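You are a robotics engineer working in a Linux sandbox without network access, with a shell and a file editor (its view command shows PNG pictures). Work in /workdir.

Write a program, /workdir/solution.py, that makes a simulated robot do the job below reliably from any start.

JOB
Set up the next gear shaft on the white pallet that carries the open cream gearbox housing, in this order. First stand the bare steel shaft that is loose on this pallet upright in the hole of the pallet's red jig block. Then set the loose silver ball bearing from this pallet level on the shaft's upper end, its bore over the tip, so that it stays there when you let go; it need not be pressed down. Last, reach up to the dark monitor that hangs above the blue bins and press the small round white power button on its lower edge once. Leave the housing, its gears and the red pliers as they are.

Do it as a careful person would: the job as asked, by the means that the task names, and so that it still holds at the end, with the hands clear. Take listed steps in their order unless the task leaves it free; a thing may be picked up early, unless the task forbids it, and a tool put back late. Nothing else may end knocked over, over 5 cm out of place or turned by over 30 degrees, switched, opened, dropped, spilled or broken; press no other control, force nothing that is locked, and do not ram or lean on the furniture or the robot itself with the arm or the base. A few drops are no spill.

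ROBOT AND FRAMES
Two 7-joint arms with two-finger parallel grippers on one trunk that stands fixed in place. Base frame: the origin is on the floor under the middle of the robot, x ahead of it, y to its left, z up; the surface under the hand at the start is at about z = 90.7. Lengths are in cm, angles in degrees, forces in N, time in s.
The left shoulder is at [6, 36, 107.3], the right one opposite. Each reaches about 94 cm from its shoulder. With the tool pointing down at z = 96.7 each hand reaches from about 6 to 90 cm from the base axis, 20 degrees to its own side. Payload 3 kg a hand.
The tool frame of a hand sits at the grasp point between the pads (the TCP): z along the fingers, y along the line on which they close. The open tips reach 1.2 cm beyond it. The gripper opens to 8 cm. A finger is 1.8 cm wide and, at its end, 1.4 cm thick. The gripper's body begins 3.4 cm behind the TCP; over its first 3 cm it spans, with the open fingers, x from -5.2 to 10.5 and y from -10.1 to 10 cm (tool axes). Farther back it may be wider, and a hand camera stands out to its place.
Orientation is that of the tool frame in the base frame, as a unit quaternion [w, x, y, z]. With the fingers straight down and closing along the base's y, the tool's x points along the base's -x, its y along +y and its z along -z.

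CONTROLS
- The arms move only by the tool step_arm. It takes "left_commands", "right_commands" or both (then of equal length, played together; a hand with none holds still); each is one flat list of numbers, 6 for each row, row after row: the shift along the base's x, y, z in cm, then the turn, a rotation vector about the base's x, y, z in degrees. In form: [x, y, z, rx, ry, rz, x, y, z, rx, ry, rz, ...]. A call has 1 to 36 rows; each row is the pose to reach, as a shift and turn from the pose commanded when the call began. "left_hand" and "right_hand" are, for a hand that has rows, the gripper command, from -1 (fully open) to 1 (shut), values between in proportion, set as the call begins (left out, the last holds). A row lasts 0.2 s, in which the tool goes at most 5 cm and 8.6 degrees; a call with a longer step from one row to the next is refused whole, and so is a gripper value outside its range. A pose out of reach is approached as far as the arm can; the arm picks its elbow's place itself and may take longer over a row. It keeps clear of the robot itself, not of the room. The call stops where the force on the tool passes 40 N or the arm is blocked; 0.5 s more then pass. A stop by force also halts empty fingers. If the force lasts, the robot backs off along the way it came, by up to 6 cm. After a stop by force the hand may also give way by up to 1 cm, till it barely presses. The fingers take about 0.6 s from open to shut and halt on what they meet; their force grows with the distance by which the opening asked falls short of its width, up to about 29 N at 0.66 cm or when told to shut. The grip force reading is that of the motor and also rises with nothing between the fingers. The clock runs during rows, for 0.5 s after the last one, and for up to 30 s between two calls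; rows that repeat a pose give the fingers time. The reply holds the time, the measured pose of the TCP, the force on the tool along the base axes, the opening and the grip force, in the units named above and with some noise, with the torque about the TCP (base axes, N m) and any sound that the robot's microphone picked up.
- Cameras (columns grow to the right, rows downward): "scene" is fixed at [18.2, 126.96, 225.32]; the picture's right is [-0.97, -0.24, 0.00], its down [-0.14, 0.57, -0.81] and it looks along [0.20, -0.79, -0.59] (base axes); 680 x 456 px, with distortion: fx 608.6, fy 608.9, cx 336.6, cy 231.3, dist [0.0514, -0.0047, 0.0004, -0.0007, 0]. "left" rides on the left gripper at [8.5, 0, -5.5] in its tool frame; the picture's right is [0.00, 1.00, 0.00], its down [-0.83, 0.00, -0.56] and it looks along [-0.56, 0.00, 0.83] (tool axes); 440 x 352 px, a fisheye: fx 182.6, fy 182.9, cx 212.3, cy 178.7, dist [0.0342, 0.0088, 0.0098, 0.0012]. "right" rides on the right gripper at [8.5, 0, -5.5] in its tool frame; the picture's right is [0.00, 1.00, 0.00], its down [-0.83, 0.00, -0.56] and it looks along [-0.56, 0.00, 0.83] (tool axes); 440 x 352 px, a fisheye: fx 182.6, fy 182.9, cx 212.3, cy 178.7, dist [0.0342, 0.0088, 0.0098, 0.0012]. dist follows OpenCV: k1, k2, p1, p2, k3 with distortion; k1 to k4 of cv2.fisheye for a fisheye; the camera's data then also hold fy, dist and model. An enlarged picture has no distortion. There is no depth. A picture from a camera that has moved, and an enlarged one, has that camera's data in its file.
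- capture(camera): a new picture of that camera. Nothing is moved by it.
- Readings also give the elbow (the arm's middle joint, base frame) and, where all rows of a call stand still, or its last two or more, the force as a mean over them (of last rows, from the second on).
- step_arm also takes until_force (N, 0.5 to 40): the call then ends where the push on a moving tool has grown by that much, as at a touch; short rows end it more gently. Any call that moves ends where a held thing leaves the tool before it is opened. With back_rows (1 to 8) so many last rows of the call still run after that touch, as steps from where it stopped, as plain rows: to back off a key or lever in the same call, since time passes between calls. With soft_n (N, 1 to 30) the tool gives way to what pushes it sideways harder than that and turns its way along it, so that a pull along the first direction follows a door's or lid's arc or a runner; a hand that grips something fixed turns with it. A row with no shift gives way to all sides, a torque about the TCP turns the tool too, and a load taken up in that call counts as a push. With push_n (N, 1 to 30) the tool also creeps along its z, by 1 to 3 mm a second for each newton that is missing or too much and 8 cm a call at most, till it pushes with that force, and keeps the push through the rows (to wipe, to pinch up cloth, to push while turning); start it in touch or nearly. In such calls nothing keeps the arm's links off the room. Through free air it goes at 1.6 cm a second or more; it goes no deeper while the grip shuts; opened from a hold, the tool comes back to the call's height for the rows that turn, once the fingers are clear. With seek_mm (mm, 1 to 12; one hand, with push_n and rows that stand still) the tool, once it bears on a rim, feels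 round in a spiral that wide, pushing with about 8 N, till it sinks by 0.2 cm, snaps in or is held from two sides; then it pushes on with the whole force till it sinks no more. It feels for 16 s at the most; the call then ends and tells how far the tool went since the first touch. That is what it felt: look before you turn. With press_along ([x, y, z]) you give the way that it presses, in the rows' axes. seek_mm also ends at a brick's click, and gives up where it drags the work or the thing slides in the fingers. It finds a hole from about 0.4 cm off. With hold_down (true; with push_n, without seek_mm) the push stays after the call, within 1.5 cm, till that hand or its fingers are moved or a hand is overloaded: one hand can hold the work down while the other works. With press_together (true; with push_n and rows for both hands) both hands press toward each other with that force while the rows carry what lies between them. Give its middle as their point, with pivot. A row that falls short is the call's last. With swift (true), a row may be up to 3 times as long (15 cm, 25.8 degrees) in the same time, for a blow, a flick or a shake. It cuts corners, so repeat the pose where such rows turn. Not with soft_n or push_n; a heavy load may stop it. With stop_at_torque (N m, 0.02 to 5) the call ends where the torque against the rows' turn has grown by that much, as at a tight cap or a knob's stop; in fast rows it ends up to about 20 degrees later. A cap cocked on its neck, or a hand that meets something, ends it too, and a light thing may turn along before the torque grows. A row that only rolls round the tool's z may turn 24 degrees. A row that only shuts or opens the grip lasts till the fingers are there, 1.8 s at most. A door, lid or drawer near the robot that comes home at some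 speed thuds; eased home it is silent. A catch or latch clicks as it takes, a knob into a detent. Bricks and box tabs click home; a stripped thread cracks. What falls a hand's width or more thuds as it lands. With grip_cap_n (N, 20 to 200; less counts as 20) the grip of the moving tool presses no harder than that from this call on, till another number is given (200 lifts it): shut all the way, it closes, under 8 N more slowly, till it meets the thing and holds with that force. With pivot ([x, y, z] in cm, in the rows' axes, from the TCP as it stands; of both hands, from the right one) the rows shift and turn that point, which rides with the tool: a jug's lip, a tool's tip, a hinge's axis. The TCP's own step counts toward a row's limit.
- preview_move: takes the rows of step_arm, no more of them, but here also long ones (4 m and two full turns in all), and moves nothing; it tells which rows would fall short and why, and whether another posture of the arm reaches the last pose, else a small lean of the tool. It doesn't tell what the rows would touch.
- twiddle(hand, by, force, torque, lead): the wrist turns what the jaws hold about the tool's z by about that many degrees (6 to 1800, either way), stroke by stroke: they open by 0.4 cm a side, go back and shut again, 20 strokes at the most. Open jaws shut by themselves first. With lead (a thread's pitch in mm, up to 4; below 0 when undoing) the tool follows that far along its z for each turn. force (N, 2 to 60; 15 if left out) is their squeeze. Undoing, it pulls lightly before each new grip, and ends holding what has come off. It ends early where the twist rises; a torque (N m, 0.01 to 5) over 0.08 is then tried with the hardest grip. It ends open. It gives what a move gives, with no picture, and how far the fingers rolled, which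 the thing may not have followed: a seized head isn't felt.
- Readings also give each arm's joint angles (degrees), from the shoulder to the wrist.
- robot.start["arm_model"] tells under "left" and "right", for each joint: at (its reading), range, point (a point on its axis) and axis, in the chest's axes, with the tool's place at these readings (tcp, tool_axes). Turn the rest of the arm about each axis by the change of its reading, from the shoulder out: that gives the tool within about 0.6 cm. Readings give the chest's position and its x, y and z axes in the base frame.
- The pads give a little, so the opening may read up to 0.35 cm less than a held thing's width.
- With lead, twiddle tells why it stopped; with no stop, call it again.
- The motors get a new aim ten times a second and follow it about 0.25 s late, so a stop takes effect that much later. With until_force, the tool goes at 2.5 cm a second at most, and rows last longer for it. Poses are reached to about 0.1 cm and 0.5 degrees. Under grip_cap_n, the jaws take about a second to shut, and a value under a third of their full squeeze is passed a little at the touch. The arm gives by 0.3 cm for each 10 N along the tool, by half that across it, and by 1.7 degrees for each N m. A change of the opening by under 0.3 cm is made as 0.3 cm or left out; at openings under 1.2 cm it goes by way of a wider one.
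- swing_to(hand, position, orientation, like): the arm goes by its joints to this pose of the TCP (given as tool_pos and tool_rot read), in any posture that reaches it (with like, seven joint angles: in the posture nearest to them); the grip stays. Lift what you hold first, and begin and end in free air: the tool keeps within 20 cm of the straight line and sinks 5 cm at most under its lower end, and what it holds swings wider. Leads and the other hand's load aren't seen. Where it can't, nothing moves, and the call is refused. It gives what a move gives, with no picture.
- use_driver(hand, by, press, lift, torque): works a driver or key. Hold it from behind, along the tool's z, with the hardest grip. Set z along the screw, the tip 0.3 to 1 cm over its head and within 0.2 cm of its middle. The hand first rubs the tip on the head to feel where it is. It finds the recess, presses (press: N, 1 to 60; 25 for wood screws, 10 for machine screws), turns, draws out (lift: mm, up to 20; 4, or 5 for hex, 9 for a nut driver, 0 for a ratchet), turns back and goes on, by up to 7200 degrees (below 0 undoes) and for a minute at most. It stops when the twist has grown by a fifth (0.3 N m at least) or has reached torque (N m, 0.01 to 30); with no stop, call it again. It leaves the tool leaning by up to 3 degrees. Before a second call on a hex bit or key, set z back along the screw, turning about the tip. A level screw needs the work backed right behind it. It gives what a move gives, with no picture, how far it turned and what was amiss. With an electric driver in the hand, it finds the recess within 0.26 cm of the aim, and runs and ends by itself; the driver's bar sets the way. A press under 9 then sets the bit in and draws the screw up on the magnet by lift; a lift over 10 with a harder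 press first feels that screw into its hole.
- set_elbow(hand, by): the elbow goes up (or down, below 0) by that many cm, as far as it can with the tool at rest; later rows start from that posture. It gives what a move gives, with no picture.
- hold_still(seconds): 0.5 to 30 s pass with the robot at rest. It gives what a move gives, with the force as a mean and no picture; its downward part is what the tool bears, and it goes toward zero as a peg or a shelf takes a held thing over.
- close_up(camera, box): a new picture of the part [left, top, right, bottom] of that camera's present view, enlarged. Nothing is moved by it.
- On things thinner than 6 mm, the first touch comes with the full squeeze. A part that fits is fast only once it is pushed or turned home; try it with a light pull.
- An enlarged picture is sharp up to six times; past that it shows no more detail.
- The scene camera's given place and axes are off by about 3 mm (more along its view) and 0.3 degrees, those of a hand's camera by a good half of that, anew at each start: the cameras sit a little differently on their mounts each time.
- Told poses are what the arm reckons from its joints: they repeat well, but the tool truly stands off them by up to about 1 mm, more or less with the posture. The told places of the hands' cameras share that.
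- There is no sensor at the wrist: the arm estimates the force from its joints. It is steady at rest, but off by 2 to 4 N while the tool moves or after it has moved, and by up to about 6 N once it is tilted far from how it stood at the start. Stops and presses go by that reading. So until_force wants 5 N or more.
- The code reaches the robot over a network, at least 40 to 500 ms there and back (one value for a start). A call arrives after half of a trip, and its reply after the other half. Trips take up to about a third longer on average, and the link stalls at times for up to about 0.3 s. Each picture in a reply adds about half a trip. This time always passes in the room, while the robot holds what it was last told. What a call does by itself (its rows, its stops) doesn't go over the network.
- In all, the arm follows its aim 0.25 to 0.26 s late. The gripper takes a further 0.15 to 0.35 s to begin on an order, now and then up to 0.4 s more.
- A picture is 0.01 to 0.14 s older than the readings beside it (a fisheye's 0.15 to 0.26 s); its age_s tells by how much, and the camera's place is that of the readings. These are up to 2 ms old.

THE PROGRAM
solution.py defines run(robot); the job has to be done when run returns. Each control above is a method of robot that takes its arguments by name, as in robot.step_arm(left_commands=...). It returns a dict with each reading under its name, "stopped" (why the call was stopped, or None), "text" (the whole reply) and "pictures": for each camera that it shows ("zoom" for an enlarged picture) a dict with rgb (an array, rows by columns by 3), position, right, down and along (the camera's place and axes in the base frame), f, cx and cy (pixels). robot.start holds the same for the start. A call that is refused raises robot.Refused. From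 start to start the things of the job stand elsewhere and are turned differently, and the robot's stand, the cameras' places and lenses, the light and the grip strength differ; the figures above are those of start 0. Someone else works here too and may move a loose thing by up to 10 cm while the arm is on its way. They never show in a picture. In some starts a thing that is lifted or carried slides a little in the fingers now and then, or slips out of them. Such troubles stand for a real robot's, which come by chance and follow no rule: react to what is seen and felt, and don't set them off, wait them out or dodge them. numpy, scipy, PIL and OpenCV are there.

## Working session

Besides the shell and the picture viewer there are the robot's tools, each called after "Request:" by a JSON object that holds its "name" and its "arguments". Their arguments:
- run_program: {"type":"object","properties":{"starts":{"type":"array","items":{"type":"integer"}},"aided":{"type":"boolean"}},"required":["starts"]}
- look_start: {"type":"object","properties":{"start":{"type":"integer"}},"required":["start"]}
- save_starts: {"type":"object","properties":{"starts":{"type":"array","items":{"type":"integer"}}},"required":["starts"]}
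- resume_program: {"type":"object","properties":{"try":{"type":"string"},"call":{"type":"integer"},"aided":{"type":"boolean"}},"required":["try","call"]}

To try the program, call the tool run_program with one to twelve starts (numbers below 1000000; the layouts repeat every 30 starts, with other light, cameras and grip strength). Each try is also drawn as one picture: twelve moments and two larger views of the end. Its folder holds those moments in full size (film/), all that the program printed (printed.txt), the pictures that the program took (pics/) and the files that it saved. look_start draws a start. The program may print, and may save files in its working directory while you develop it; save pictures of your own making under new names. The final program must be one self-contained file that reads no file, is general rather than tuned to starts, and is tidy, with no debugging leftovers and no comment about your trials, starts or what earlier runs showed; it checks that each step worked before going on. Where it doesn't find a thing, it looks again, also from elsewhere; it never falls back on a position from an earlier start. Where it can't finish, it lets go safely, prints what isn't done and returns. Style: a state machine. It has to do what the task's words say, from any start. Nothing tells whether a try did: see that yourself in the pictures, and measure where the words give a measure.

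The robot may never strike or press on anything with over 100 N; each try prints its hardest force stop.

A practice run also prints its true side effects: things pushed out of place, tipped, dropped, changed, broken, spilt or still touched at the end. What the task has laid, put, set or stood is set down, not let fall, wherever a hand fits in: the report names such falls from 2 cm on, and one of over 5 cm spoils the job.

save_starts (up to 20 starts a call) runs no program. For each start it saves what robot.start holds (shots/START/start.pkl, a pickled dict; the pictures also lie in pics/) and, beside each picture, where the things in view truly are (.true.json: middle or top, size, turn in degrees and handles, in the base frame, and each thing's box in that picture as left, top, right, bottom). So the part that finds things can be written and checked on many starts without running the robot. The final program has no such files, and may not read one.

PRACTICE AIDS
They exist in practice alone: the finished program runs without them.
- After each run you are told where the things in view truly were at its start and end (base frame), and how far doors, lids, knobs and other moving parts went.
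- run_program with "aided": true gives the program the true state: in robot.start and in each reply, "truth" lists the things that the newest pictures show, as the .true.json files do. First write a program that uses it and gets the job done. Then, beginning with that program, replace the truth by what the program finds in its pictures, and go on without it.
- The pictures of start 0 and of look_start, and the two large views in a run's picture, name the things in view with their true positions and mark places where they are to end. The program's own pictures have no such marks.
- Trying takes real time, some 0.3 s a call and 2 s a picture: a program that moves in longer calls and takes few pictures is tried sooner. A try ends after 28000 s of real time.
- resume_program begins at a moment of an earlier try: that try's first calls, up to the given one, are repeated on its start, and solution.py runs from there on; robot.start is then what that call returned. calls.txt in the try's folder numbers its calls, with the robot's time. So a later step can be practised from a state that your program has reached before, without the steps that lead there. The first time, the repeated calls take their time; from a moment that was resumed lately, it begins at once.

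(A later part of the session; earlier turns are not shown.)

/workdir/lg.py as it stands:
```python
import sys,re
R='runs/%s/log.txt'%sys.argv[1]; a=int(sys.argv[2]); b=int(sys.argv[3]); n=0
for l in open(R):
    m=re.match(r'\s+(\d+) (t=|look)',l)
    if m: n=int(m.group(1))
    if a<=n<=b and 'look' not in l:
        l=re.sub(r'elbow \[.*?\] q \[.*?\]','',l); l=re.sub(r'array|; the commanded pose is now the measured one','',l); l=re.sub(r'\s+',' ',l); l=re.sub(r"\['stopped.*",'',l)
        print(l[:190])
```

Request:
{"name": "run_program", "arguments": {"starts": [45,48,37,39,15,16,17,18], "aided": true}}

```text
start 45: the program ran to its end; ended at 168 s after 86 calls; force stops 0; side effects: none; picture: runs/022_start45/film.png
truly, at the start (base frame, cm): steel shaft middle [52.1, -13.7, 97.4], turned -127.0 degrees; near jig's hole top [57.2, -6.1, 92.8], turned 180.0 degrees; ball bearing middle [60.6, 9.5, 92.7], turned -159.0 degrees; mouth of the shaft's upper journal top [52.1, -13.7, 101.9], turned -127.0 degrees; oil bottle cap middle [83.2, -32.2, 130.2], turned -180.0 degrees; oil bottle middle [83.2, -32.2, 126.3], turned -180.0 degrees; thumb screw middle [61.5, 54.3, 100.8], turned 180.0 degrees; parts bin middle [91.9, -21.5, 129.4], turned 180.0 degrees; parts bin middle [94.4, -46.0, 129.4], turned -180.0 degrees; gearbox cover middle [61.5, 64.1, 102.9], turned 180.0 degrees; cross screwdriver middle [72.0, 38.0, 93.5], turned -172.0 degrees; input shaft middle [39.9, -14.3, 99.8], turned to -0.0 degrees (shut 0.0, open 360.0); small gear assembly middle [39.5, -14.3, 99.8], turned -180.0 degrees; press ram middle [97.5, 46.5, 121.4], slid to -0.0 (shut 0.0, open 6.1); finished output shaft middle [61.4, 65.5, 99.8],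 turned to 0.0 degrees (shut 0.0, open 360.0); track roller middle [63.6, -35.1, 88.0], turned to 0.0 degrees (shut 0.0, open 360.0)
truly, at the end (base frame, cm): steel shaft middle [57.2, -6.1, 98.2], turned -120.0 degrees; near jig's hole top [57.2, -6.1, 92.8], turned 180.0 degrees; ball bearing middle [57.2, -6.1, 103.4], turned -158.0 degrees; mouth of the shaft's upper journal top [57.2, -6.1, 102.7], turned -120.0 degrees; monitor power button middle [77.0, -7.7, 146.6], slid to -0.0 (shut 0.0, open 0.2); thumb screw middle [61.5, 54.3, 100.8], turned 180.0 degrees; input shaft middle [39.9, -14.3, 99.8], turned to -0.0 degrees (shut 0.0, open 360.0); small gear assembly middle [39.5, -14.3, 99.8], turned -180.0 degrees; track roller middle [31.0, -39.6, 88.0], turned to 0.0 degrees (shut 0.0, open 360.0); track roller middle [31.0, -35.1, 88.0], turned to 0.0 degrees (shut 0.0, open 360.0); track roller middle [31.0, -44.2, 88.0], turned to 0.0 degrees (shut 0.0, open 360.0); track roller middle [31.0, -30.5, 88.0], turned to 0.0 degrees (shut 0.0, open 360.0); gearbox cover middle [61.5, 64.1, 102.9], turned 180.0 degrees; track roller middle [31.0, -48.7, 88.0], turned to 0.0 degrees (shut 0.0, open 360.0); large gear assembly middle [39.5, -7.7, 99.8], turned -180.0 degrees; output shaft middle [39.4, -7.7, 99.8], turned to -0.0 degrees (shut 0.0, open 360.0)
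truly, parts that move: input shaft turns from 0 (shut) to 360 (open) degrees: -0 at the start, -0 to -0 on the way, -0 at the end; press ram slides from 0 (shut) to 61 (open) mm: -0 at the start, -0 to -0 on the way, -0 at the end; finished output shaft turns from 0 (shut) to 360 (open) degrees: 0 at the start, 0 to 0 on the way, 0 at the end; track roller turns from 0 (shut) to 360 (open) degrees: 0 at the start, 0 to 0.8 on the way, 0.8 at the end; track roller turns from 0 (shut) to 360 (open) degrees: 0 at the start, 0 to 0 on the way, 0 at the end; track roller turns from 0 (shut) to 360 (open) degrees: 0 at the start, 0 to 0 on the way, 0 at the end; track roller turns from 0 (shut) to 360 (open) degrees: 0 at the start, 0 to 0 on the way, 0 at the end; track roller turns from 0 (shut) to 360 (open) degrees: 0 at the start, 0 to 0 on the way, 0 at the end

start 48: the program ran to its end; ended at 221 s after 98 calls; force stops 0; side effects: none; picture: runs/022_start48/film.png
truly, at the start (base frame, cm): steel shaft middle [68.4, -9.8, 97.4], turned 98.0 degrees; near jig's hole top [62.2, -1.1, 92.8], turned 180.0 degrees; ball bearing middle [63.2, 6.9, 92.7], turned 179.0 degrees; mouth of the shaft's upper journal top [68.4, -9.8, 101.9], turned 98.0 degrees; oil bottle middle [88.2, -27.2, 126.3], turned -180.0 degrees; thumb screw middle [66.5, 59.3, 100.8], turned 180.0 degrees; 4 mm hex driver bit middle [89.4, 19.7, 108.2], turned -180.0 degrees; input shaft middle [44.9, -9.3, 99.8], turned to -0.0 degrees (shut 0.0, open 360.0); small gear assembly middle [44.5, -9.3, 99.8], turned -180.0 degrees; 5 mm hex driver bit middle [89.4, 18.1, 108.2], turned -180.0 degrees; parts bin middle [99.4, -41.0, 129.4], turned -180.0 degrees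; cross screwdriver middle [77.0, 43.0, 93.5], turned -172.0 degrees; track roller middle [68.6, -34.6, 88.0], turned to 0.0 degrees (shut 0.0, open 360.0); track roller middle [68.6, -39.2, 88.0], turned to 0.0 degrees (shut 0.0, open 360.0); track roller middle [68.6, -30.1, 88.0], turned to 0.0 degrees (shut 0.0, open 360.0); gearbox cover middle [66.5, 69.1, 102.9], turned 180.0 degrees
truly, at the end (base frame, cm): steel shaft middle [62.2, -1.0, 98.2], turned 98.0 degrees; near jig's hole top [62.2, -1.1, 92.8], turned -180.0 degrees; ball bearing middle [62.2, -1.0, 103.4], turned 168.0 degrees; mouth of the shaft's upper journal top [62.2, -1.0, 102.7], turned 98.0 degrees; monitor power button middle [82.0, -2.7, 146.6], slid to -0.0 (shut 0.0, open 0.2); track roller middle [36.0, -39.2, 88.0], turned to 0.0 degrees (shut 0.0, open 360.0); track roller middle [36.0, -34.6, 88.0], turned to 0.0 degrees (shut 0.0, open 360.0); track roller middle [36.0, -43.7, 88.0], turned to 0.0 degrees (shut 0.0, open 360.0); track roller middle [36.0, -30.1, 88.0], turned to 0.0 degrees (shut 0.0, open 360.0); track roller middle [36.0, -48.3, 88.0], turned to 0.0 degrees (shut 0.0, open 360.0); small gear assembly middle [44.5, -9.3, 99.8], turned 180.0 degrees; input shaft middle [44.9, -9.3, 99.8], turned to 0.0 degrees (shut 0.0, open 360.0); track roller middle [36.0, -25.5, 88.0], turned to 0.0 degrees (shut 0.0, open 360.0); thumb screw middle [66.5, 59.3, 100.8], turned 180.0 degrees; track roller middle [36.0, 24.5, 88.0], turned to 0.0 degrees (shut 0.0, open 360.0); track roller middle [36.0, -52.8, 88.0], turned to 0.0 degrees (shut 0.0, open 360.0)
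truly, parts that move: input shaft turns from 0 (shut) to 360 (open) degrees: -0 at the start, -0 to -0 on the way, 0 at the end; track roller turns from 0 (shut) to 360 (open) degrees: 0 at the start, 0 to 0 on the way, 0 at the end; track roller turns from 0 (shut) to 360 (open) degrees: 0 at the start, 0 to 0 on the way, 0 at the end; track roller turns from 0 (shut) to 360 (open) degrees: 0 at the start, 0 to 0 on the way, 0 at the end; track roller turns from 0 (shut) to 360 (open) degrees: 0 at the start, 0 to 0 on the way, 0 at the end; track roller turns from 0 (shut) to 360 (open) degrees: 0 at the start, 0 to 0 on the way, 0 at the end; track roller turns from 0 (shut) to 360 (open) degrees: 0 at the start, 0 to 0 on the way, 0 at the end; track roller turns from 0 (shut) to 360 (open) degrees: 0 at the start, 0 to 0 on the way, 0 at the end
Setback: the bearing is no longer where it was seen.

start 37: the program ran to its end; ended at 204 s after 102 calls; force stops 0; side effects: none; picture: runs/022_start37/film.png
truly, at the start (base frame, cm): steel shaft middle [54.6, -0.8, 97.4], turned -155.0 degrees; near jig's hole top [64.5, -0.1, 92.8], turned 166.0 degrees; ball bearing middle [63.3, 14.0, 92.7], turned -143.0 degrees; mouth of the shaft's upper journal top [54.6, -0.8, 101.9], turned -155.0 degrees; monitor power button middle [82.0, 2.3, 146.6], slid to -0.0 (shut 0.0, open 0.2); oil bottle cap middle [88.2, -22.2, 130.2], turned -180.0 degrees; oil bottle middle [88.2, -22.2, 126.3], turned -180.0 degrees; circlip middle [97.9, -34.2, 124.4], turned 170.0 degrees; circlip middle [97.8, -38.2, 124.4], turned 100.0 degrees; thumb screw middle [66.5, 64.3, 100.8], turned 180.0 degrees; pliers handle middle [51.9, 17.0, 92.6],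 turned to 30.0 degrees (shut 0.0, open 38.0); gearbox cover middle [46.4, -66.8, 102.9], turned -180.0 degrees; parts bin middle [99.4, -36.0, 129.4], turned -180.0 degrees; track roller middle [68.6, -34.2, 88.0], turned to 0.0 degrees (shut 0.0, open 360.0); track roller middle [68.6, -38.7, 88.0], turned to 0.0 degrees (shut 0.0, open 360.0); circlip middle [101.4, -38.1, 124.4], turned -40.0 degrees
truly, at the end (base frame, cm): steel shaft middle [64.4, -0.1, 98.2], turned -150.0 degrees; near jig's hole top [64.5, -0.1, 92.8], turned 166.0 degrees; ball bearing middle [64.4, -0.1, 103.4], turned -144.0 degrees; mouth of the shaft's upper journal top [64.4, -0.1, 102.7], turned -150.0 degrees; monitor power button middle [82.0, 2.3, 146.6], slid to -0.0 (shut 0.0, open 0.2); track roller middle [36.0, -38.7, 88.0], turned to 0.0 degrees (shut 0.0, open 360.0); gearbox cover middle [46.4, -66.8, 102.9], turned -180.0 degrees; track roller middle [36.0, -34.2, 88.0], turned to 0.0 degrees (shut 0.0, open 360.0); track roller middle [36.0, -43.3, 88.0], turned to 0.0 degrees (shut 0.0, open 360.0); track roller middle [36.0, 29.5, 88.0], turned to 0.0 degrees (shut 0.0, open 360.0); track roller middle [36.0, -29.6, 88.0], turned to 0.0 degrees (shut 0.0, open 360.0); track roller middle [36.0, -47.8, 88.0], turned to 0.0 degrees (shut 0.0, open 360.0); pliers handle middle [51.9, 17.0, 92.6], turned to 30.0 degrees (shut 0.0, open 38.0); track roller middle [36.0, 25.0, 88.0], turned to 0.0 degrees (shut 0.0, open 360.0); track roller middle [36.0, -25.1, 88.0], turned to 0.0 degrees (shut 0.0, open 360.0); track roller middle [36.0, -52.4, 88.0], turned to -0.0 degrees (shut 0.0, open 360.0)
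truly, parts that move: monitor power button slides from 0 (shut) to 2 (open) mm: -0 at the start, -0 to -0 on the way, -0 at the end; pliers handle turns from 0 (shut) to 38 (open) degrees: 30 at the start, 30 to 30 on the way, 30 at the end; track roller turns from 0 (shut) to 360 (open) degrees: 0 at the start, 0 to 0 on the way, 0 at the end; track roller turns from 0 (shut) to 360 (open) degrees: 0 at the start, 0 to 0 on the way, 0 at the end; track roller turns from 0 (shut) to 360 (open) degrees: 0 at the start, 0 to 0 on the way, 0 at the end; track roller turns from 0 (shut) to 360 (open) degrees: 0 at the start, 0 to 0 on the way, 0 at the end; track roller turns from 0 (shut) to 360 (open) degrees: 0 at the start, 0 to 0 on the way, 0 at the end; track roller turns from 0 (shut) to 360 (open) degrees: 0 at the start, 0 to 0 on the way, 0 at the end

start 39: the program ran to its end; ended at 236 s after 128 calls; force stops 0; side effects: bearing was dropped, not set down; picture: runs/022_start39/film.png
truly, at the start (base frame, cm): steel shaft middle [55.0, -13.6, 97.4], turned -5.0 degrees; near jig's hole top [60.2, -3.1, 92.8], turned 176.0 degrees; ball bearing middle [58.4, 7.6, 92.7], turned -100.0 degrees; mouth of the shaft's upper journal top [55.0, -13.6, 101.9], turned -5.0 degrees; thumb screw middle [61.5, 59.3, 100.8], turned 180.0 degrees; parts bin middle [94.4, -41.0, 129.4], turned -180.0 degrees; 5 mm hex driver bit middle [84.4, 18.1, 108.2], turned -180.0 degrees; parts bin middle [91.9, -16.5, 129.4], turned 180.0 degrees; cross screwdriver middle [72.0, 43.0, 93.5], turned -172.0 degrees; track roller middle [63.6, -34.6, 88.0], turned to 0.0 degrees (shut 0.0, open 360.0); track roller middle [63.6, -39.2, 88.0], turned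 to 0.0 degrees (shut 0.0, open 360.0); track roller middle [63.6, -30.1, 88.0], turned to 0.0 degrees (shut 0.0, open 360.0); gearbox cover middle [61.5, 69.1, 102.9], turned 180.0 degrees; track roller middle [63.6, -43.7, 88.0], turned to 0.0 degrees (shut 0.0, open 360.0); press ram middle [97.5, 51.5, 121.4], slid to -0.0 (shut 0.0, open 6.1); track roller middle [63.6, -25.5, 88.0], turned to 0.0 degrees (shut 0.0, open 360.0)
truly, at the end (base frame, cm): steel shaft middle [60.2, -3.0, 98.2], turned -4.0 degrees; near jig's hole top [60.2, -3.1, 92.8], turned 176.0 degrees; ball bearing middle [58.2, 7.7, 92.7], turned -104.0 degrees; mouth of the shaft's upper journal top [60.2, -3.0, 102.7], turned -4.0 degrees; thumb screw middle [61.5, 59.3, 100.8], turned 180.0 degrees; track roller middle [31.0, -39.2, 88.0], turned to 0.0 degrees (shut 0.0, open 360.0); track roller middle [31.0, -34.6, 88.0], turned to 0.0 degrees (shut 0.0, open 360.0); input shaft middle [39.9, -9.3, 99.8], turned to 0.0 degrees (shut 0.0, open 360.0); small gear assembly middle [39.5, -9.3, 99.8], turned -180.0 degrees; track roller middle [31.0, -43.7, 88.0], turned to 0.0 degrees (shut 0.0, open 360.0); track roller middle [31.0, -30.1, 88.0], turned to 0.0 degrees (shut 0.0, open 360.0); track roller middle [31.0, -48.3, 88.0], turned to 0.0 degrees (shut 0.0, open 360.0); track roller middle [31.0, -25.5, 88.0], turned to 0.0 degrees (shut 0.0, open 360.0); track roller middle [31.0, 24.5, 88.0], turned to 0.0 degrees (shut 0.0, open 360.0); gearbox cover middle [41.4, -71.8, 102.9], turned -180.0 degrees; track roller middle [31.0, -52.8, 88.0], turned to 0.0 degrees (shut 0.0, open 360.0)
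truly, parts that move: track roller turns from 0 (shut) to 360 (open) degrees: 0 at the start, 0 to 0 on the way, 0 at the end; track roller turns from 0 (shut) to 360 (open) degrees: 0 at the start, 0 to 0 on the way, 0 at the end; track roller turns from 0 (shut) to 360 (open) degrees: 0 at the start, 0 to 0 on the way, 0 at the end; track roller turns from 0 (shut) to 360 (open) degrees: 0 at the start, 0 to 0 on the way, 0 at the end; press ram slides from 0 (shut) to 61 (open) mm: -0 at the start, -0 to -0 on the way, -0 at the end; track roller turns from 0 (shut) to 360 (open) degrees: 0 at the start, 0 to 0 on the way, 0 at the end; track roller turns from 0 (shut) to 360 (open) degrees: 0 at the start, 0 to 0 on the way, 0 at the end; track roller turns from 0 (shut) to 360 (open) degrees: 0 at the start, 0 to 0 on the way, 0 at the end
Setback: the right hand fell short: stopped in row 7 (right hand): the held thing left the tool; the commanded pose is now the measured one.
Setback: the bearing has left the fingers.
Setback: the bearing is not on its seat.
Setback: the right hand fell short: stopped in row 8 (right hand): the held thing left the tool; the commanded pose is now the measured one.
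Setback: the bearing has left the fingers.
Setback: the right hand fell short: stopped in row 4 (right hand): the held thing left the tool; the commanded pose is now the measured one.
Setback: the right hand fell short: stopped in row 7 (right hand): the held thing left the tool; the commanded pose is now the measured one.
Setback: the bearing has left the fingers.
Setback: the bearing is not on its seat.
Setback: the right hand fell short: stopped in row 6 (right hand): the held thing left the tool; the commanded pose is now the measured one.
Setback: the bearing has left the fingers.
Not done: set the bearing on the shaft
Not done: press the monitor's power button

start 15: the program ran to its end; ended at 159 s after 86 calls; force stops 0; side effects: none; picture: runs/022_start15/film.png
truly, at the start (base frame, cm): steel shaft middle [52.1, -13.7, 97.4], turned -127.0 degrees; near jig's hole top [57.2, -6.1, 92.8], turned 180.0 degrees; ball bearing middle [60.6, 9.5, 92.7], turned -159.0 degrees; mouth of the shaft's upper journal top [52.1, -13.7, 101.9], turned -127.0 degrees; oil bottle middle [83.2, -32.2, 126.3], turned -180.0 degrees; thumb screw middle [61.5, 54.3, 100.8], turned 180.0 degrees; parts bin middle [91.9, -21.5, 129.4], turned 180.0 degrees; parts bin middle [94.4, -46.0, 129.4], turned -180.0 degrees; green acknowledge button middle [88.5, 21.4, 111.1], slid to -0.0 (shut 0.0, open 0.3); gearbox cover middle [61.5, 64.1, 102.9], turned 180.0 degrees; cross screwdriver middle [72.0, 38.0, 93.5], turned -172.0 degrees; 4 mm hex driver bit middle [84.4, 14.7, 108.2], turned -180.0 degrees; input shaft middle [39.9, -14.3, 99.8], turned to -0.0 degrees (shut 0.0, open 360.0); small gear assembly middle [39.5, -14.3, 99.8], turned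 -180.0 degrees; 5 mm hex driver bit middle [84.4, 13.1, 108.2], turned -180.0 degrees; press ram middle [97.5, 46.5, 121.4], slid to -0.0 (shut 0.0, open 6.1)
truly, at the end (base frame, cm): steel shaft middle [57.3, -6.1, 98.2], turned -127.0 degrees; near jig's hole top [57.2, -6.1, 92.8], turned -180.0 degrees; ball bearing middle [57.3, -6.1, 103.4], turned -159.0 degrees; mouth of the shaft's upper journal top [57.3, -6.1, 102.7], turned -127.0 degrees; monitor power button middle [77.0, -7.7, 146.6], slid to -0.0 (shut 0.0, open 0.2); thumb screw middle [61.5, 54.3, 100.8], turned 180.0 degrees; input shaft middle [39.9, -14.3, 99.8], turned to 0.0 degrees (shut 0.0, open 360.0); small gear assembly middle [39.5, -14.3, 99.8], turned -180.0 degrees; track roller middle [31.0, -39.6, 88.0], turned to 0.0 degrees (shut 0.0, open 360.0); track roller middle [31.0, -35.1, 88.0], turned to 0.0 degrees (shut 0.0, open 360.0); track roller middle [31.0, -44.2, 88.0], turned to 0.0 degrees (shut 0.0, open 360.0); track roller middle [31.0, -30.5, 88.0], turned to 0.0 degrees (shut 0.0, open 360.0); gearbox cover middle [61.5, 64.1, 102.9], turned 180.0 degrees; track roller middle [31.0, -48.7, 88.0], turned to 0.0 degrees (shut 0.0, open 360.0); large gear assembly middle [39.5, -7.7, 99.8], turned -180.0 degrees; output shaft middle [39.4, -7.7, 99.8], turned to 0.0 degrees (shut 0.0, open 360.0)
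truly, parts that move: green acknowledge button slides from 0 (shut) to 3 (open) mm: -0 at the start, -0 to -0 on the way, -0 at the end; input shaft turns from 0 (shut) to 360 (open) degrees: -0 at the start, -0 to -0 on the way, 0 at the end; press ram slides from 0 (shut) to 61 (open) mm: -0 at the start, -0 to -0 on the way, -0 at the end; track roller turns from 0 (shut) to 360 (open) degrees: 0 at the start, 0 to 0 on the way, 0 at the end; track roller turns from 0 (shut) to 360 (open) degrees: 0 at the start, 0 to 0 on the way, 0 at the end; track roller turns from 0 (shut) to 360 (open) degrees: 0 at the start, 0 to 0 on the way, 0 at the end; track roller turns from 0 (shut) to 360 (open) degrees: 0 at the start, 0 to 0 on the way, 0 at the end; track roller turns from 0 (shut) to 360 (open) degrees: 0 at the start, 0 to 0 on the way, 0 at the end

start 16: the program ran to its end; ended at 233 s after 104 calls; force stops 0; side effects: none; picture: runs/022_start16/film.png
truly, at the start (base frame, cm): steel shaft middle [56.1, -10.6, 97.4], turned -136.0 degrees; near jig's hole top [60.1, -1.8, 92.8], turned 98.0 degrees; ball bearing middle [63.3, 9.8, 92.7], turned -177.0 degrees; mouth of the shaft's upper journal top [56.1, -10.6, 101.9], turned -136.0 degrees; thumb screw middle [61.5, 59.3, 100.8], turned 180.0 degrees; green acknowledge button middle [88.5, 26.4, 111.1], slid to -0.0 (shut 0.0, open 0.3); parts bin middle [94.4, -41.0, 129.4], turned -180.0 degrees; 4 mm hex driver bit middle [84.4, 19.7, 108.2], turned -180.0 degrees; 5 mm hex driver bit middle [84.4, 18.1, 108.2], turned -180.0 degrees; parts bin middle [91.9, -16.5, 129.4], turned 180.0 degrees; cross screwdriver middle [72.0, 43.0, 93.5], turned -172.0 degrees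; track roller middle [63.6, -34.6, 88.0], turned to 0.0 degrees (shut 0.0, open 360.0); track roller middle [63.6, -39.2, 88.0], turned to 0.0 degrees (shut 0.0, open 360.0); track roller middle [63.6, -30.1, 88.0], turned to 0.0 degrees (shut 0.0, open 360.0); gearbox cover middle [61.5, 69.1, 102.9], turned 180.0 degrees; track roller middle [63.6, -43.7, 88.0], turned to 0.0 degrees (shut 0.0, open 360.0)
truly, at the end (base frame, cm): steel shaft middle [60.1, -1.8, 98.2], turned -134.0 degrees; near jig's hole top [60.1, -1.9, 92.8], turned 98.0 degrees; ball bearing middle [60.1, -1.8, 103.4], turned -176.0 degrees; mouth of the shaft's upper journal top [60.1, -1.8, 102.7], turned -134.0 degrees; monitor power button middle [77.0, -2.7, 146.6], slid to -0.0 (shut 0.0, open 0.2); thumb screw middle [61.5, 59.3, 100.8], turned 180.0 degrees; track roller middle [31.0, -39.2, 88.0], turned to 0.0 degrees (shut 0.0, open 360.0); track roller middle [31.0, -34.6, 88.0], turned to 0.0 degrees (shut 0.0, open 360.0); input shaft middle [39.9, -9.3, 99.8], turned to 0.0 degrees (shut 0.0, open 360.0); small gear assembly middle [39.5, -9.3, 99.8], turned 180.0 degrees; track roller middle [31.0, -43.7, 88.0], turned to 0.0 degrees (shut 0.0, open 360.0); track roller middle [31.0, -30.1, 88.0], turned to 0.0 degrees (shut 0.0, open 360.0); track roller middle [31.0, -48.3, 88.0], turned to 0.0 degrees (shut 0.0, open 360.0); track roller middle [31.0, -25.5, 88.0], turned to 0.0 degrees (shut 0.0, open 360.0); track roller middle [31.0, 24.5, 88.0], turned to 0.0 degrees (shut 0.0, open 360.0); gearbox cover middle [41.4, -71.8, 102.9], turned -180.0 degrees
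truly, parts that move: green acknowledge button slides from 0 (shut) to 3 (open) mm: -0 at the start, -0 to -0 on the way, -0 at the end; track roller turns from 0 (shut) to 360 (open) degrees: 0 at the start, 0 to 0 on the way, 0 at the end; track roller turns from 0 (shut) to 360 (open) degrees: 0 at the start, 0 to 0 on the way, 0 at the end; track roller turns from 0 (shut) to 360 (open) degrees: 0 at the start, 0 to 0 on the way, 0 at the end; track roller turns from 0 (shut) to 360 (open) degrees: 0 at the start, 0 to 0 on the way, 0 at the end; track roller turns from 0 (shut) to 360 (open) degrees: 0 at the start, 0 to 0 on the way, 0 at the end; track roller turns from 0 (shut) to 360 (open) degrees: 0 at the start, 0 to 0 on the way, 0 at the end; input shaft turns from 0 (shut) to 360 (open) degrees: -0 at the start, -0 to -0 on the way, 0 at the end

start 17: the program ran to its end; ended at 202 s after 109 calls; force stops 0; side effects: none; picture: runs/022_start17/film.png
truly, at the start (base frame, cm): steel shaft middle [63.5, -8.2, 97.4], turned -90.0 degrees; near jig's hole top [65.6, 0.9, 92.8], turned 158.0 degrees; ball bearing middle [65.3, 13.0, 92.7], turned 143.0 degrees; mouth of the shaft's upper journal top [63.5, -8.2, 101.9], turned -90.0 degrees; oil bottle cap middle [88.2, -27.2, 130.2], turned -180.0 degrees; oil bottle middle [88.2, -27.2, 126.3], turned -180.0 degrees; thumb screw middle [66.5, 59.3, 100.8], turned 180.0 degrees; green acknowledge button middle [93.4, 26.4, 111.1], slid to -0.0 (shut 0.0, open 0.3); 4 mm hex driver bit middle [89.4, 19.7, 108.2], turned -180.0 degrees; input shaft middle [44.9, -9.3, 99.8], turned to -0.0 degrees (shut 0.0, open 360.0); small gear assembly middle [44.5, -9.3, 99.8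], turned -180.0 degrees; 5 mm hex driver bit middle [89.4, 18.1, 108.2], turned -180.0 degrees; parts bin middle [99.4, -41.0, 129.4], turned -180.0 degrees; cross screwdriver middle [77.0, 43.0, 93.5], turned -172.0 degrees; track roller middle [68.6, -34.6, 88.0], turned to 0.0 degrees (shut 0.0, open 360.0); track roller middle [68.6, -39.2, 88.0], turned to 0.0 degrees (shut 0.0, open 360.0)
truly, at the end (base frame, cm): steel shaft middle [65.6, 0.9, 98.2], turned -90.0 degrees; near jig's hole top [65.6, 0.9, 92.8], turned 159.0 degrees; ball bearing middle [65.6, 0.9, 103.4], turned 146.0 degrees; mouth of the shaft's upper journal top [65.6, 0.9, 102.7], turned -90.0 degrees; monitor power button middle [82.0, -2.7, 146.6], slid to -0.0 (shut 0.0, open 0.2); track roller middle [36.0, -39.2, 88.0], turned to 0.0 degrees (shut 0.0, open 360.0); track roller middle [36.0, -34.6, 88.0], turned to 0.0 degrees (shut 0.0, open 360.0); track roller middle [36.0, -43.7, 88.0], turned to 0.0 degrees (shut 0.0, open 360.0); track roller middle [36.0, -30.1, 88.0], turned to 0.0 degrees (shut 0.0, open 360.0); track roller middle [36.0, -48.3, 88.0], turned to 0.0 degrees (shut 0.0, open 360.0); small gear assembly middle [44.5, -9.3, 99.8], turned 180.0 degrees; input shaft middle [44.9, -9.3, 99.8], turned to 0.0 degrees (shut 0.0, open 360.0); track roller middle [36.0, -25.5, 88.0], turned to 0.0 degrees (shut 0.0, open 360.0); track roller middle [36.0, 24.5, 88.0], turned to 0.0 degrees (shut 0.0, open 360.0); thumb screw middle [66.5, 59.3, 100.8], turned 180.0 degrees; track roller middle [36.0, -52.8, 88.0], turned to 0.0 degrees (shut 0.0, open 360.0)
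truly, parts that move: green acknowledge button slides from 0 (shut) to 3 (open) mm: -0 at the start, -0 to -0 on the way, -0 at the end; input shaft turns from 0 (shut) to 360 (open) degrees: -0 at the start, -0 to -0 on the way, 0 at the end; track roller turns from 0 (shut) to 360 (open) degrees: 0 at the start, 0 to 0 on the way, 0 at the end; track roller turns from 0 (shut) to 360 (open) degrees: 0 at the start, 0 to 0 on the way, 0 at the end; track roller turns from 0 (shut) to 360 (open) degrees: 0 at the start, 0 to 0 on the way, 0 at the end; track roller turns from 0 (shut) to 360 (open) degrees: 0 at the start, 0 to 0 on the way, 0 at the end; track roller turns from 0 (shut) to 360 (open) degrees: 0 at the start, 0 to 0 on the way, 0 at the end; track roller turns from 0 (shut) to 360 (open) degrees: 0 at the start, 0 to 0 on the way, 0 at the end
Setback: the bearing is no longer where it was seen.

start 18: the program ran to its end; ended at 184 s after 86 calls; force stops 0; side effects: none; picture: runs/022_start18/film.png
truly, at the start (base frame, cm): steel shaft middle [68.4, -9.8, 97.4], turned 98.0 degrees; near jig's hole top [62.2, -1.1, 92.8], turned 180.0 degrees; ball bearing middle [63.2, 6.9, 92.7], turned 179.0 degrees; mouth of the shaft's upper journal top [68.4, -9.8, 101.9], turned 98.0 degrees; oil bottle middle [88.2, -27.2, 126.3], turned -180.0 degrees; thumb screw middle [66.5, 59.3, 100.8], turned 180.0 degrees; 4 mm hex driver bit middle [89.4, 19.7, 108.2], turned -180.0 degrees; input shaft middle [44.9, -9.3, 99.8], turned to -0.0 degrees (shut 0.0, open 360.0); small gear assembly middle [44.5, -9.3, 99.8], turned -180.0 degrees; 5 mm hex driver bit middle [89.4, 18.1, 108.2], turned -180.0 degrees; parts bin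 middle [99.4, -41.0, 129.4], turned -180.0 degrees; cross screwdriver middle [77.0, 43.0, 93.5], turned -172.0 degrees; track roller middle [68.6, -34.6, 88.0], turned to 0.0 degrees (shut 0.0, open 360.0); track roller middle [68.6, -39.2, 88.0], turned to 0.0 degrees (shut 0.0, open 360.0); track roller middle [68.6, -30.1, 88.0], turned to 0.0 degrees (shut 0.0, open 360.0); gearbox cover middle [66.5, 69.1, 102.9], turned 180.0 degrees
truly, at the end (base frame, cm): steel shaft middle [62.2, -1.1, 98.2], turned 98.0 degrees; near jig's hole top [62.2, -1.1, 92.8], turned 180.0 degrees; ball bearing middle [62.2, -1.1, 103.4], turned 178.0 degrees; mouth of the shaft's upper journal top [62.2, -1.1, 102.7], turned 98.0 degrees; monitor power button middle [82.0, -2.7, 146.6], slid to -0.0 (shut 0.0, open 0.2); track roller middle [36.0, -39.2, 88.0], turned to 0.0 degrees (shut 0.0, open 360.0); track roller middle [36.0, -34.6, 88.0], turned to 0.0 degrees (shut 0.0, open 360.0); track roller middle [36.0, -43.7, 88.0], turned to 0.0 degrees (shut 0.0, open 360.0); track roller middle [36.0, -30.1, 88.0], turned to 0.0 degrees (shut 0.0, open 360.0); track roller middle [36.0, -48.3, 88.0], turned to 0.0 degrees (shut 0.0, open 360.0); small gear assembly middle [44.5, -9.3, 99.8], turned -180.0 degrees; input shaft middle [44.9, -9.3, 99.8], turned to -0.0 degrees (shut 0.0, open 360.0); track roller middle [36.0, -25.5, 88.0], turned to 0.0 degrees (shut 0.0, open 360.0); thumb screw middle [66.5, 59.3, 100.8], turned 180.0 degrees; track roller middle [36.0, 24.5, 88.0], turned to 0.0 degrees (shut 0.0, open 360.0); track roller middle [36.0, -52.8, 88.0], turned to 0.0 degrees (shut 0.0, open 360.0)
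truly, parts that move: input shaft turns from 0 (shut) to 360 (open) degrees: -0 at the start, -0 to -0 on the way, -0 at the end; track roller turns from 0 (shut) to 360 (open) degrees: 0 at the start, 0 to 0 on the way, 0 at the end; track roller turns from 0 (shut) to 360 (open) degrees: 0 at the start, 0 to 0 on the way, 0 at the end; track roller turns from 0 (shut) to 360 (open) degrees: 0 at the start, 0 to 0 on the way, 0 at the end; track roller turns from 0 (shut) to 360 (open) degrees: 0 at the start, 0 to 0 on the way, 0 at the end; track roller turns from 0 (shut) to 360 (open) degrees: 0 at the start, 0 to 0 on the way, 0 at the end; track roller turns from 0 (shut) to 360 (open) degrees: 0 at the start, 0 to 0 on the way, 0 at the end; track roller turns from 0 (shut) to 360 (open) degrees: 0 at the start, 0 to 0 on the way, 0 at the end
```

```bash
cd /workdir && python3 lg.py 022_start39 45 130 | cut -c1-220
```

```text
 45 t=82.6 r [58.43 7.63 99.83] yaw 70 tilt 0.1 open 6.26 F [-1.6, 1.0, -0.4] 
 fit21 <lambda> 1 (([58.36, 7.6 , 91.95]), 'lean 0.7') support 0.86 
 47 t=87.7 r [58.42 7.61 93.35] yaw 70 tilt 0.1 open 6.26 F [-2.2, 1.7, 1.4] 
 fit22 <lambda> 1 (([58.31, 7.58, 92.01]), 'lean 0.3') support 0.86 
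 49 t=90.3 r [58.42 7.61 93.35] yaw 70 tilt 0.1 open 4.63 F [-2.0, 1.5, 1.4] 
 50 t=91.9 r [58.43 7.65 97.9 ] yaw 70 tilt 0.0 open 3.62 F [-0.9, 0.7, 0.2] stopped in row 7 (right hand): the held thing left the tool 
PRINT Setback: the right hand fell short: stopped in row 7 (right hand): the held thing left the tool. 
STATE recover bearing 
STATE place_part bearing 
 TRUTH ball bearing [58.4, 7.7, 92.7] 0 
 > measure_load bearing 
 fit23 bearing_edges 1 (([59.05, 9.49, 95. ]), 'lean 17.5') support 0.25 
 fit24 bearing_edges 1 (([58.37, 7.7 , 91.9 ]), 'lean 0.7') support 0.72 
 < measure_load [58.37 7.7 91.9 ] yaw 218 tilt 179 load (([-0.03, 0.07, 6. ]), ([ 0.01, -0.01, -1. ])) 1.1s 
 52 t=98.1 r [ 60.41 -3. 113.25] yaw 70 tilt 0.7 open 0.0 F [-1.6, 0.4, 0.8] 
 > measure_load bearing 
PRINT Setback: the bearing has left the fingers. 
STATE recover bearing 
STATE check_part bearing 
 54 t=99.4 r [ 60.56 -2.4 111.35] yaw 70 tilt 0.0 open 0.0 F [-0.8, 0.9, 0.4] 
 56 t=103.1 r [ 59.68 -2.87 111.35] yaw 160 tilt 0.2 open 0.0 F [-1.6, 1.3, 0.5] 
 fit25 bearing_edges 2 (([ 60.35, -3.28, 103.74]), 'lean 0.0') support 0.23 [0.27, 0.18] 
 fit26 bearing_edges 2 (([ 62.05, -3.56, 102.34]), 'lean 23.9') support 0.23 [0.24, 0.22] 
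PRINT Setback: the bearing is not on its seat. 
STATE find_part bearing 
 58 t=107.1 r [ 53.88 1.48 115.76] yaw 82 tilt 0.4 open 0.0 F [-0.6, -0.5, 0.6] 
 fit27 filled_jig_edges 1 (([60.27, -3.13, 95.64]), 'lean 0.0') support 0.98 
 fit28 bearing_edges 1 (([58.49, 7.64, 91.83]), 'lean 0.1') support 0.61 
 60 t=109.7 r [ 59.07 11.6 108.5 ] yaw 82 tilt 0.1 open 0.0 F [-2.7, 0.8, -0.5] 
 62 t=113.4 r [ 54.64 8.26 108.53] yaw 172 tilt 0.2 open 0.0 F [-1.1, 0.9, -0.7] 
 fit29 bearing_edges 2 (([58.45, 7.63, 91.79]), 'lean 0.1') support 0.84 [0.81, 0.86] 
 fit30 bearing_edges 2 (([58.43, 7.7 , 91.76]), 'lean 2.8') support 0.82 [0.78, 0.86] 
STATE pick_part bearing 
 > plan_grasp bearing 
 < plan_grasp [58.45 7.64 93.38] yaw 70 tilt 0 load None 0.2s 
 64 t=116.5 r [ 54.64 8.27 108.52] yaw 172 tilt 0.2 open 6.31 F [-1.1, 0.8, -0.7] 
 65 t=120.5 r [58.49 7.72 99.89] yaw 70 tilt 0.0 open 6.31 F [-0.9, 1.4, -0.5] 
 fit31 <lambda> 1 (([58.38, 7.63, 91.94]), 'lean 0.6') support 0.85 
 67 t=125.7 r [58.46 7.7 93.39] yaw 70 tilt 0.0 open 6.31 F [-1.8, 0.9, 0.9] 
 fit32 <lambda> 1 (([58.33, 7.63, 91.99]), 'lean 0.2') support 0.85 
 69 t=128.2 r [58.46 7.7 93.39] yaw 70 tilt 0.0 open 4.62 F [-1.4, 0.6, 1.4] 
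 70 t=130.2 r [58.47 7.75 97.92] yaw 70 tilt 0.1 open 4.62 F [-1.5, 0.5, -0.2] 
STATE place_part bearing 
 TRUTH ball bearing [58.5, 7.7, 97.2] 0 
 > measure_load bearing 
 fit33 bearing_edges 1 (([58.41, 7.74, 96.43]), 'lean 0.6') support 0.84 
 < measure_load [58.41 7.74 96.43] yaw 103 tilt 179 load (([0.03, 0.05, 1.49]), ([ 0.01, 0.01, -1. ])) 0.0s 
 72 t=132.3 r [ 58.49 7.71 108.2 ] yaw 70 tilt 0.3 open 3.61 F [-1.1, 0.9, -0.1] stopped in row 8 (right hand): the held thing left the tool ['heard: thud', 'stopped in row 8 (right hand): t
PRINT Setback: the right hand fell short: stopped in row 8 (right hand): the held thing left the tool. 
STATE recover bearing 
STATE place_part bearing 
 TRUTH ball bearing [58.4, 7.6, 92.7] 0 
 > measure_load bearing 
 fit34 bearing_edges 1 (([ 59.12, 9.49, 105.99]), 'lean 17.8') support 0.26 
 fit35 bearing_edges 1 (([ 57.32, 4.94, 110.49]), 'lean 16.8') support 0.80 
 < measure_load [ 57.32 4.94 110.49] yaw 142 tilt 163 load (([ 3. , 0.15, -2.3 ]), ([-0.29, 0.01, -0.96])) 0.9s 
 74 t=135.3 r [ 61.67 0.07 105.91] yaw 70 tilt 17.0 open 0.0 F [-2.4, 1.1, -0.1] 
 > measure_load bearing 
PRINT Setback: the bearing has left the fingers. 
STATE recover bearing 
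STATE find_part bearing 
 76 t=137.4 r [ 53.82 1.43 115.73] yaw 81 tilt 0.3 open 0.0 F [-0.9, 0.0, 0.0] 
 fit36 filled_jig_edges 1 (([60.28, -3.13, 95.63]), 'lean 0.0') support 0.98 
 fit37 bearing_edges 1 (([58.49, 7.63, 91.83]), 'lean 0.1') support 0.63 
 78 t=140.2 r [ 59.03 11.48 108.47] yaw 81 tilt 0.2 open 0.0 F [-1.7, 1.0, 0.2] 
 80 t=143.8 r [ 54.61 8.13 108.5 ] yaw 171 tilt 0.3 open 0.0 F [-0.8, 0.9, -0.4] 
 fit38 bearing_edges 2 (([58.45, 7.63, 91.83]), 'lean 0.1') support 0.84 [0.81, 0.86] 
 fit39 bearing_edges 2 (([58.45, 7.67, 91.81]), 'lean 1.8') support 0.84 [0.81, 0.86] 
STATE pick_part bearing 
 > plan_grasp bearing 
 < plan_grasp [58.45 7.63 93.38] yaw 70 tilt 0 load None 0.2s 
 82 t=147.0 r [ 54.61 8.14 108.5 ] yaw 171 tilt 0.3 open 6.28 F [-0.8, 1.0, -0.4] 
 83 t=151.0 r [58.41 7.61 99.85] yaw 70 tilt 0.2 open 6.28 F [-1.4, 0.8, -0.5] 
 fit40 <lambda> 1 (([58.38, 7.61, 91.96]), 'lean 0.6') support 0.85 
 85 t=156.1 r [58.44 7.59 93.39] yaw 70 tilt 0.2 open 6.28 F [-1.4, 1.2, 0.2] 
 fit41 <lambda> 1 (([58.31, 7.6 , 91.98]), 'lean 0.3') support 0.87 
 87 t=158.6 r [58.44 7.58 93.39] yaw 70 tilt 0.2 open 4.66 F [-1.2, 1.4, 0.1] 
 88 t=160.6 r [58.49 7.6 97.86] yaw 70 tilt 0.2 open 4.66 F [-1.4, 1.0, -1.5] 
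STATE place_part bearing 
 TRUTH ball bearing [58.5, 7.6, 97.2] 0 
 > measure_load bearing 
 fit42 bearing_edges 1 (([58.44, 7.65, 96.42]), 'lean 0.8') support 0.84 
 < measure_load [58.44 7.65 96.42] yaw 113 tilt 179 load (([-0.04, 0.07, 1.44]), ([ 0.02, 0. , -1. ])) 0.0s 
 90 t=162.1 r [ 58.43 7.57 102.66] yaw 70 tilt 0.2 open 0.0 F [-1.5, 1.5, -0.1] stopped in row 4 (right hand): the held thing left the tool 
PRINT Setback: the right hand fell short: stopped in row 4 (right hand): the held thing left the tool. 
STATE recover bearing 
STATE find_part bearing 
 91 t=163.9 r [ 53.8 1.44 115.72] yaw 82 tilt 0.4 open 0.0 F [-2.2, 0.7, -0.7] 
 TRUTH ball bearing [58.2, 7.7, 92.7] 0 
 fit43 filled_jig_edges 1 (([60.27, -3.13, 95.65]), 'lean 0.0') support 0.98 
 fit44 bearing_edges 1 (([58.26, 7.73, 91.84]), 'lean 0.1') support 0.64 
 93 t=166.7 r [ 58.79 11.64 108.46] yaw 81 tilt 0.1 open 0.0 F [-2.0, 1.0, 0.0] 
 95 t=170.4 r [ 54.4 8.31 108.47] yaw 172 tilt 0.1 open 0.0 F [-1.3, 1.6, -0.2] 
 fit45 bearing_edges 2 (([58.24, 7.7 , 91.79]), 'lean 0.1') support 0.82 [0.79, 0.85] 
 fit46 bearing_edges 2 (([58.22, 7.76, 91.76]), 'lean 3.0') support 0.82 [0.79, 0.84] 
STATE pick_part bearing 
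 > plan_grasp bearing 
 < plan_grasp [58.24 7.7 93.38] yaw 75 tilt 0 load None 0.2s 
 97 t=173.5 r [ 54.4 8.32 108.46] yaw 172 tilt 0.1 open 6.32 F [-1.3, 1.6, -0.2] 
 98 t=177.3 r [58.27 7.66 99.86] yaw 75 tilt 0.0 open 6.32 F [-0.8, 2.0, -0.4] 
 fit47 <lambda> 1 (([58.15, 7.74, 91.95]), 'lean 0.6') support 0.86 
 100 t=182.5 r [58.21 7.68 93.33] yaw 75 tilt 0.0 open 6.32 F [-1.5, 1.0, 1.0] 
 fit48 <lambda> 1 (([58.1 , 7.69, 91.99]), 'lean 0.3') support 0.85 
 102 t=185.0 r [58.21 7.68 93.34] yaw 75 tilt 0.2 open 4.66 F [-1.5, 1.0, 1.0] 
 103 t=186.6 r [58.23 7.67 97.93] yaw 75 tilt 0.0 open 3.64 F [-1.5, 1.2, -1.2] stopped in row 7 (right hand): the held thing left the tool 
PRINT Setback: the right hand fell short: stopped in row 7 (right hand): the held thing left the tool. 
STATE recover bearing 
STATE place_part bearing 
 TRUTH ball bearing [58.0, 7.8, 92.7] 0 
 > measure_load bearing 
 fit49 bearing_edges 1 (([58.66, 9.63, 95.08]), 'lean 20.5') support 0.27 
 fit50 bearing_edges 1 (([57.96, 7.8 , 91.84]), 'lean 1.1') support 0.74 
 < measure_load [57.96 7.8 91.84] yaw 213 tilt 179 load (([-0.06, 0.3 , 6.09]), ([ 0.02, -0.01, -1. ])) 1.1s 
 105 t=192.8 r [ 60.5 -3.18 113.36] yaw 75 tilt 0.8 open 0.0 F [-1.7, 1.3, -0.6] 
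 > measure_load bearing 
PRINT Setback: the bearing has left the fingers. 
STATE recover bearing 
STATE check_part bearing 
 107 t=194.1 r [ 60.46 -2.48 111.37] yaw 75 tilt 0.2 open 0.0 F [-1.2, -0.1, 0.0] 
 109 t=197.8 r [ 59.54 -2.93 111.38] yaw 165 tilt 0.3 open 0.0 F [-0.8, 1.2, -1.5] 
 fit51 bearing_edges 2 (([ 60.48, -3.38, 103.71]), 'lean 0.0') support 0.21 [0.26, 0.16] 
 fit52 bearing_edges 2 (([ 60.5 , -3.02, 103.54]), 'lean 10.6') support 0.22 [0.26, 0.19] 
PRINT Setback: the bearing is not on its seat. 
STATE find_part bearing 
 111 t=201.6 r [ 53.8 1.44 115.79] yaw 82 tilt 0.1 open 0.0 F [-1.1, 0.1, -0.1] 
 fit53 filled_jig_edges 1 (([60.31, -3.11, 95.63]), 'lean 0.0') support 0.98 
 fit54 bearing_edges 1 (([58.1 , 7.71, 91.84]), 'lean 0.1') support 0.62 
 113 t=204.3 r [ 58.63 11.58 108.53] yaw 82 tilt 0.1 open 0.0 F [-2.4, 0.3, 0.2] 
 115 t=208.0 r [ 54.17 8.23 108.6 ] yaw 172 tilt 0.2 open 0.0 F [-1.3, 0.5, -0.3] 
 fit55 bearing_edges 2 (([58.04, 7.73, 91.89]), 'lean 0.1') support 0.84 [0.81, 0.87] 
 fit56 bearing_edges 2 (([58.04, 7.75, 91.88]), 'lean 1.1') support 0.85 [0.82, 0.87] 
STATE pick_part bearing 
 > plan_grasp bearing 
 < plan_grasp [58.04 7.73 93.38] yaw 75 tilt 0 load None 0.2s 
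 117 t=211.1 r [ 54.17 8.23 108.59] yaw 172 tilt 0.2 open 6.28 F [-1.2, 0.4, -0.3] 
 118 t=214.9 r [58. 7.71 99.96] yaw 75 tilt 0.1 open 6.28 F [-0.9, 1.2, -0.8] 
 fit57 <lambda> 1 (([57.98, 7.71, 91.93]), 'lean 0.5') support 0.85 
 120 t=220.0 r [58. 7.69 93.43] yaw 75 tilt 0.1 open 6.28 F [-1.0, 1.1, -0.4] 
 fit58 <lambda> 1 (([57.92, 7.73, 91.97]), 'lean 0.4') support 0.86 
 122 t=222.6 r [58. 7.7 93.44] yaw 75 tilt 0.1 open 4.66 F [-0.8, 1.3, -0.4] 
 123 t=224.0 r [58.02 7.68 98. ] yaw 75 tilt 0.2 open 2.88 F [-1.3, 0.7, -0.6] stopped in row 6 (right hand): the held thing left the tool 
PRINT Setback: the right hand fell short: stopped in row 6 (right hand): the held thing left the tool. 
STATE recover bearing 
STATE place_part bearing 
 TRUTH ball bearing [58.2, 7.7, 92.7] 0 
 > measure_load bearing 
 fit59 bearing_edges 1 (([58.46, 9.56, 95.13]), 'lean 19.5') support 0.26 
 fit60 bearing_edges 1 (([58.17, 7.7 , 91.86]), 'lean 0.9') support 0.77 
 < measure_load [58.17 7.7 91.86] yaw 170 tilt 179 load (([-0.06, -0.12, 6.14]), ([ 0.01, -0.01, -1. ])) 1.0s 
 125 t=230.1 r [ 60.13 -3.12 113.48] yaw 75 tilt 0.9 open 0.0 F [-0.8, 1.1, 0.9] 
 > measure_load bearing 
PRINT Setback: the bearing has left the fingers. 
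STATE give_up bearing 
STATE park bearing 
 127 t=233.4 r [ 47.45 -8.84 116.98] yaw 0 tilt 0.3 open 0.0 F [0.2, 0.0, -0.7] 
 128 t=236.0 r [ 43.91 -38.07 121.42] yaw 0 tilt 0.3 open 0.0 F [-0.1, 1.3, -1.1] 
PRINT Not done: set the bearing on the shaft 
PRINT Not done: press the monitor's power button 
```

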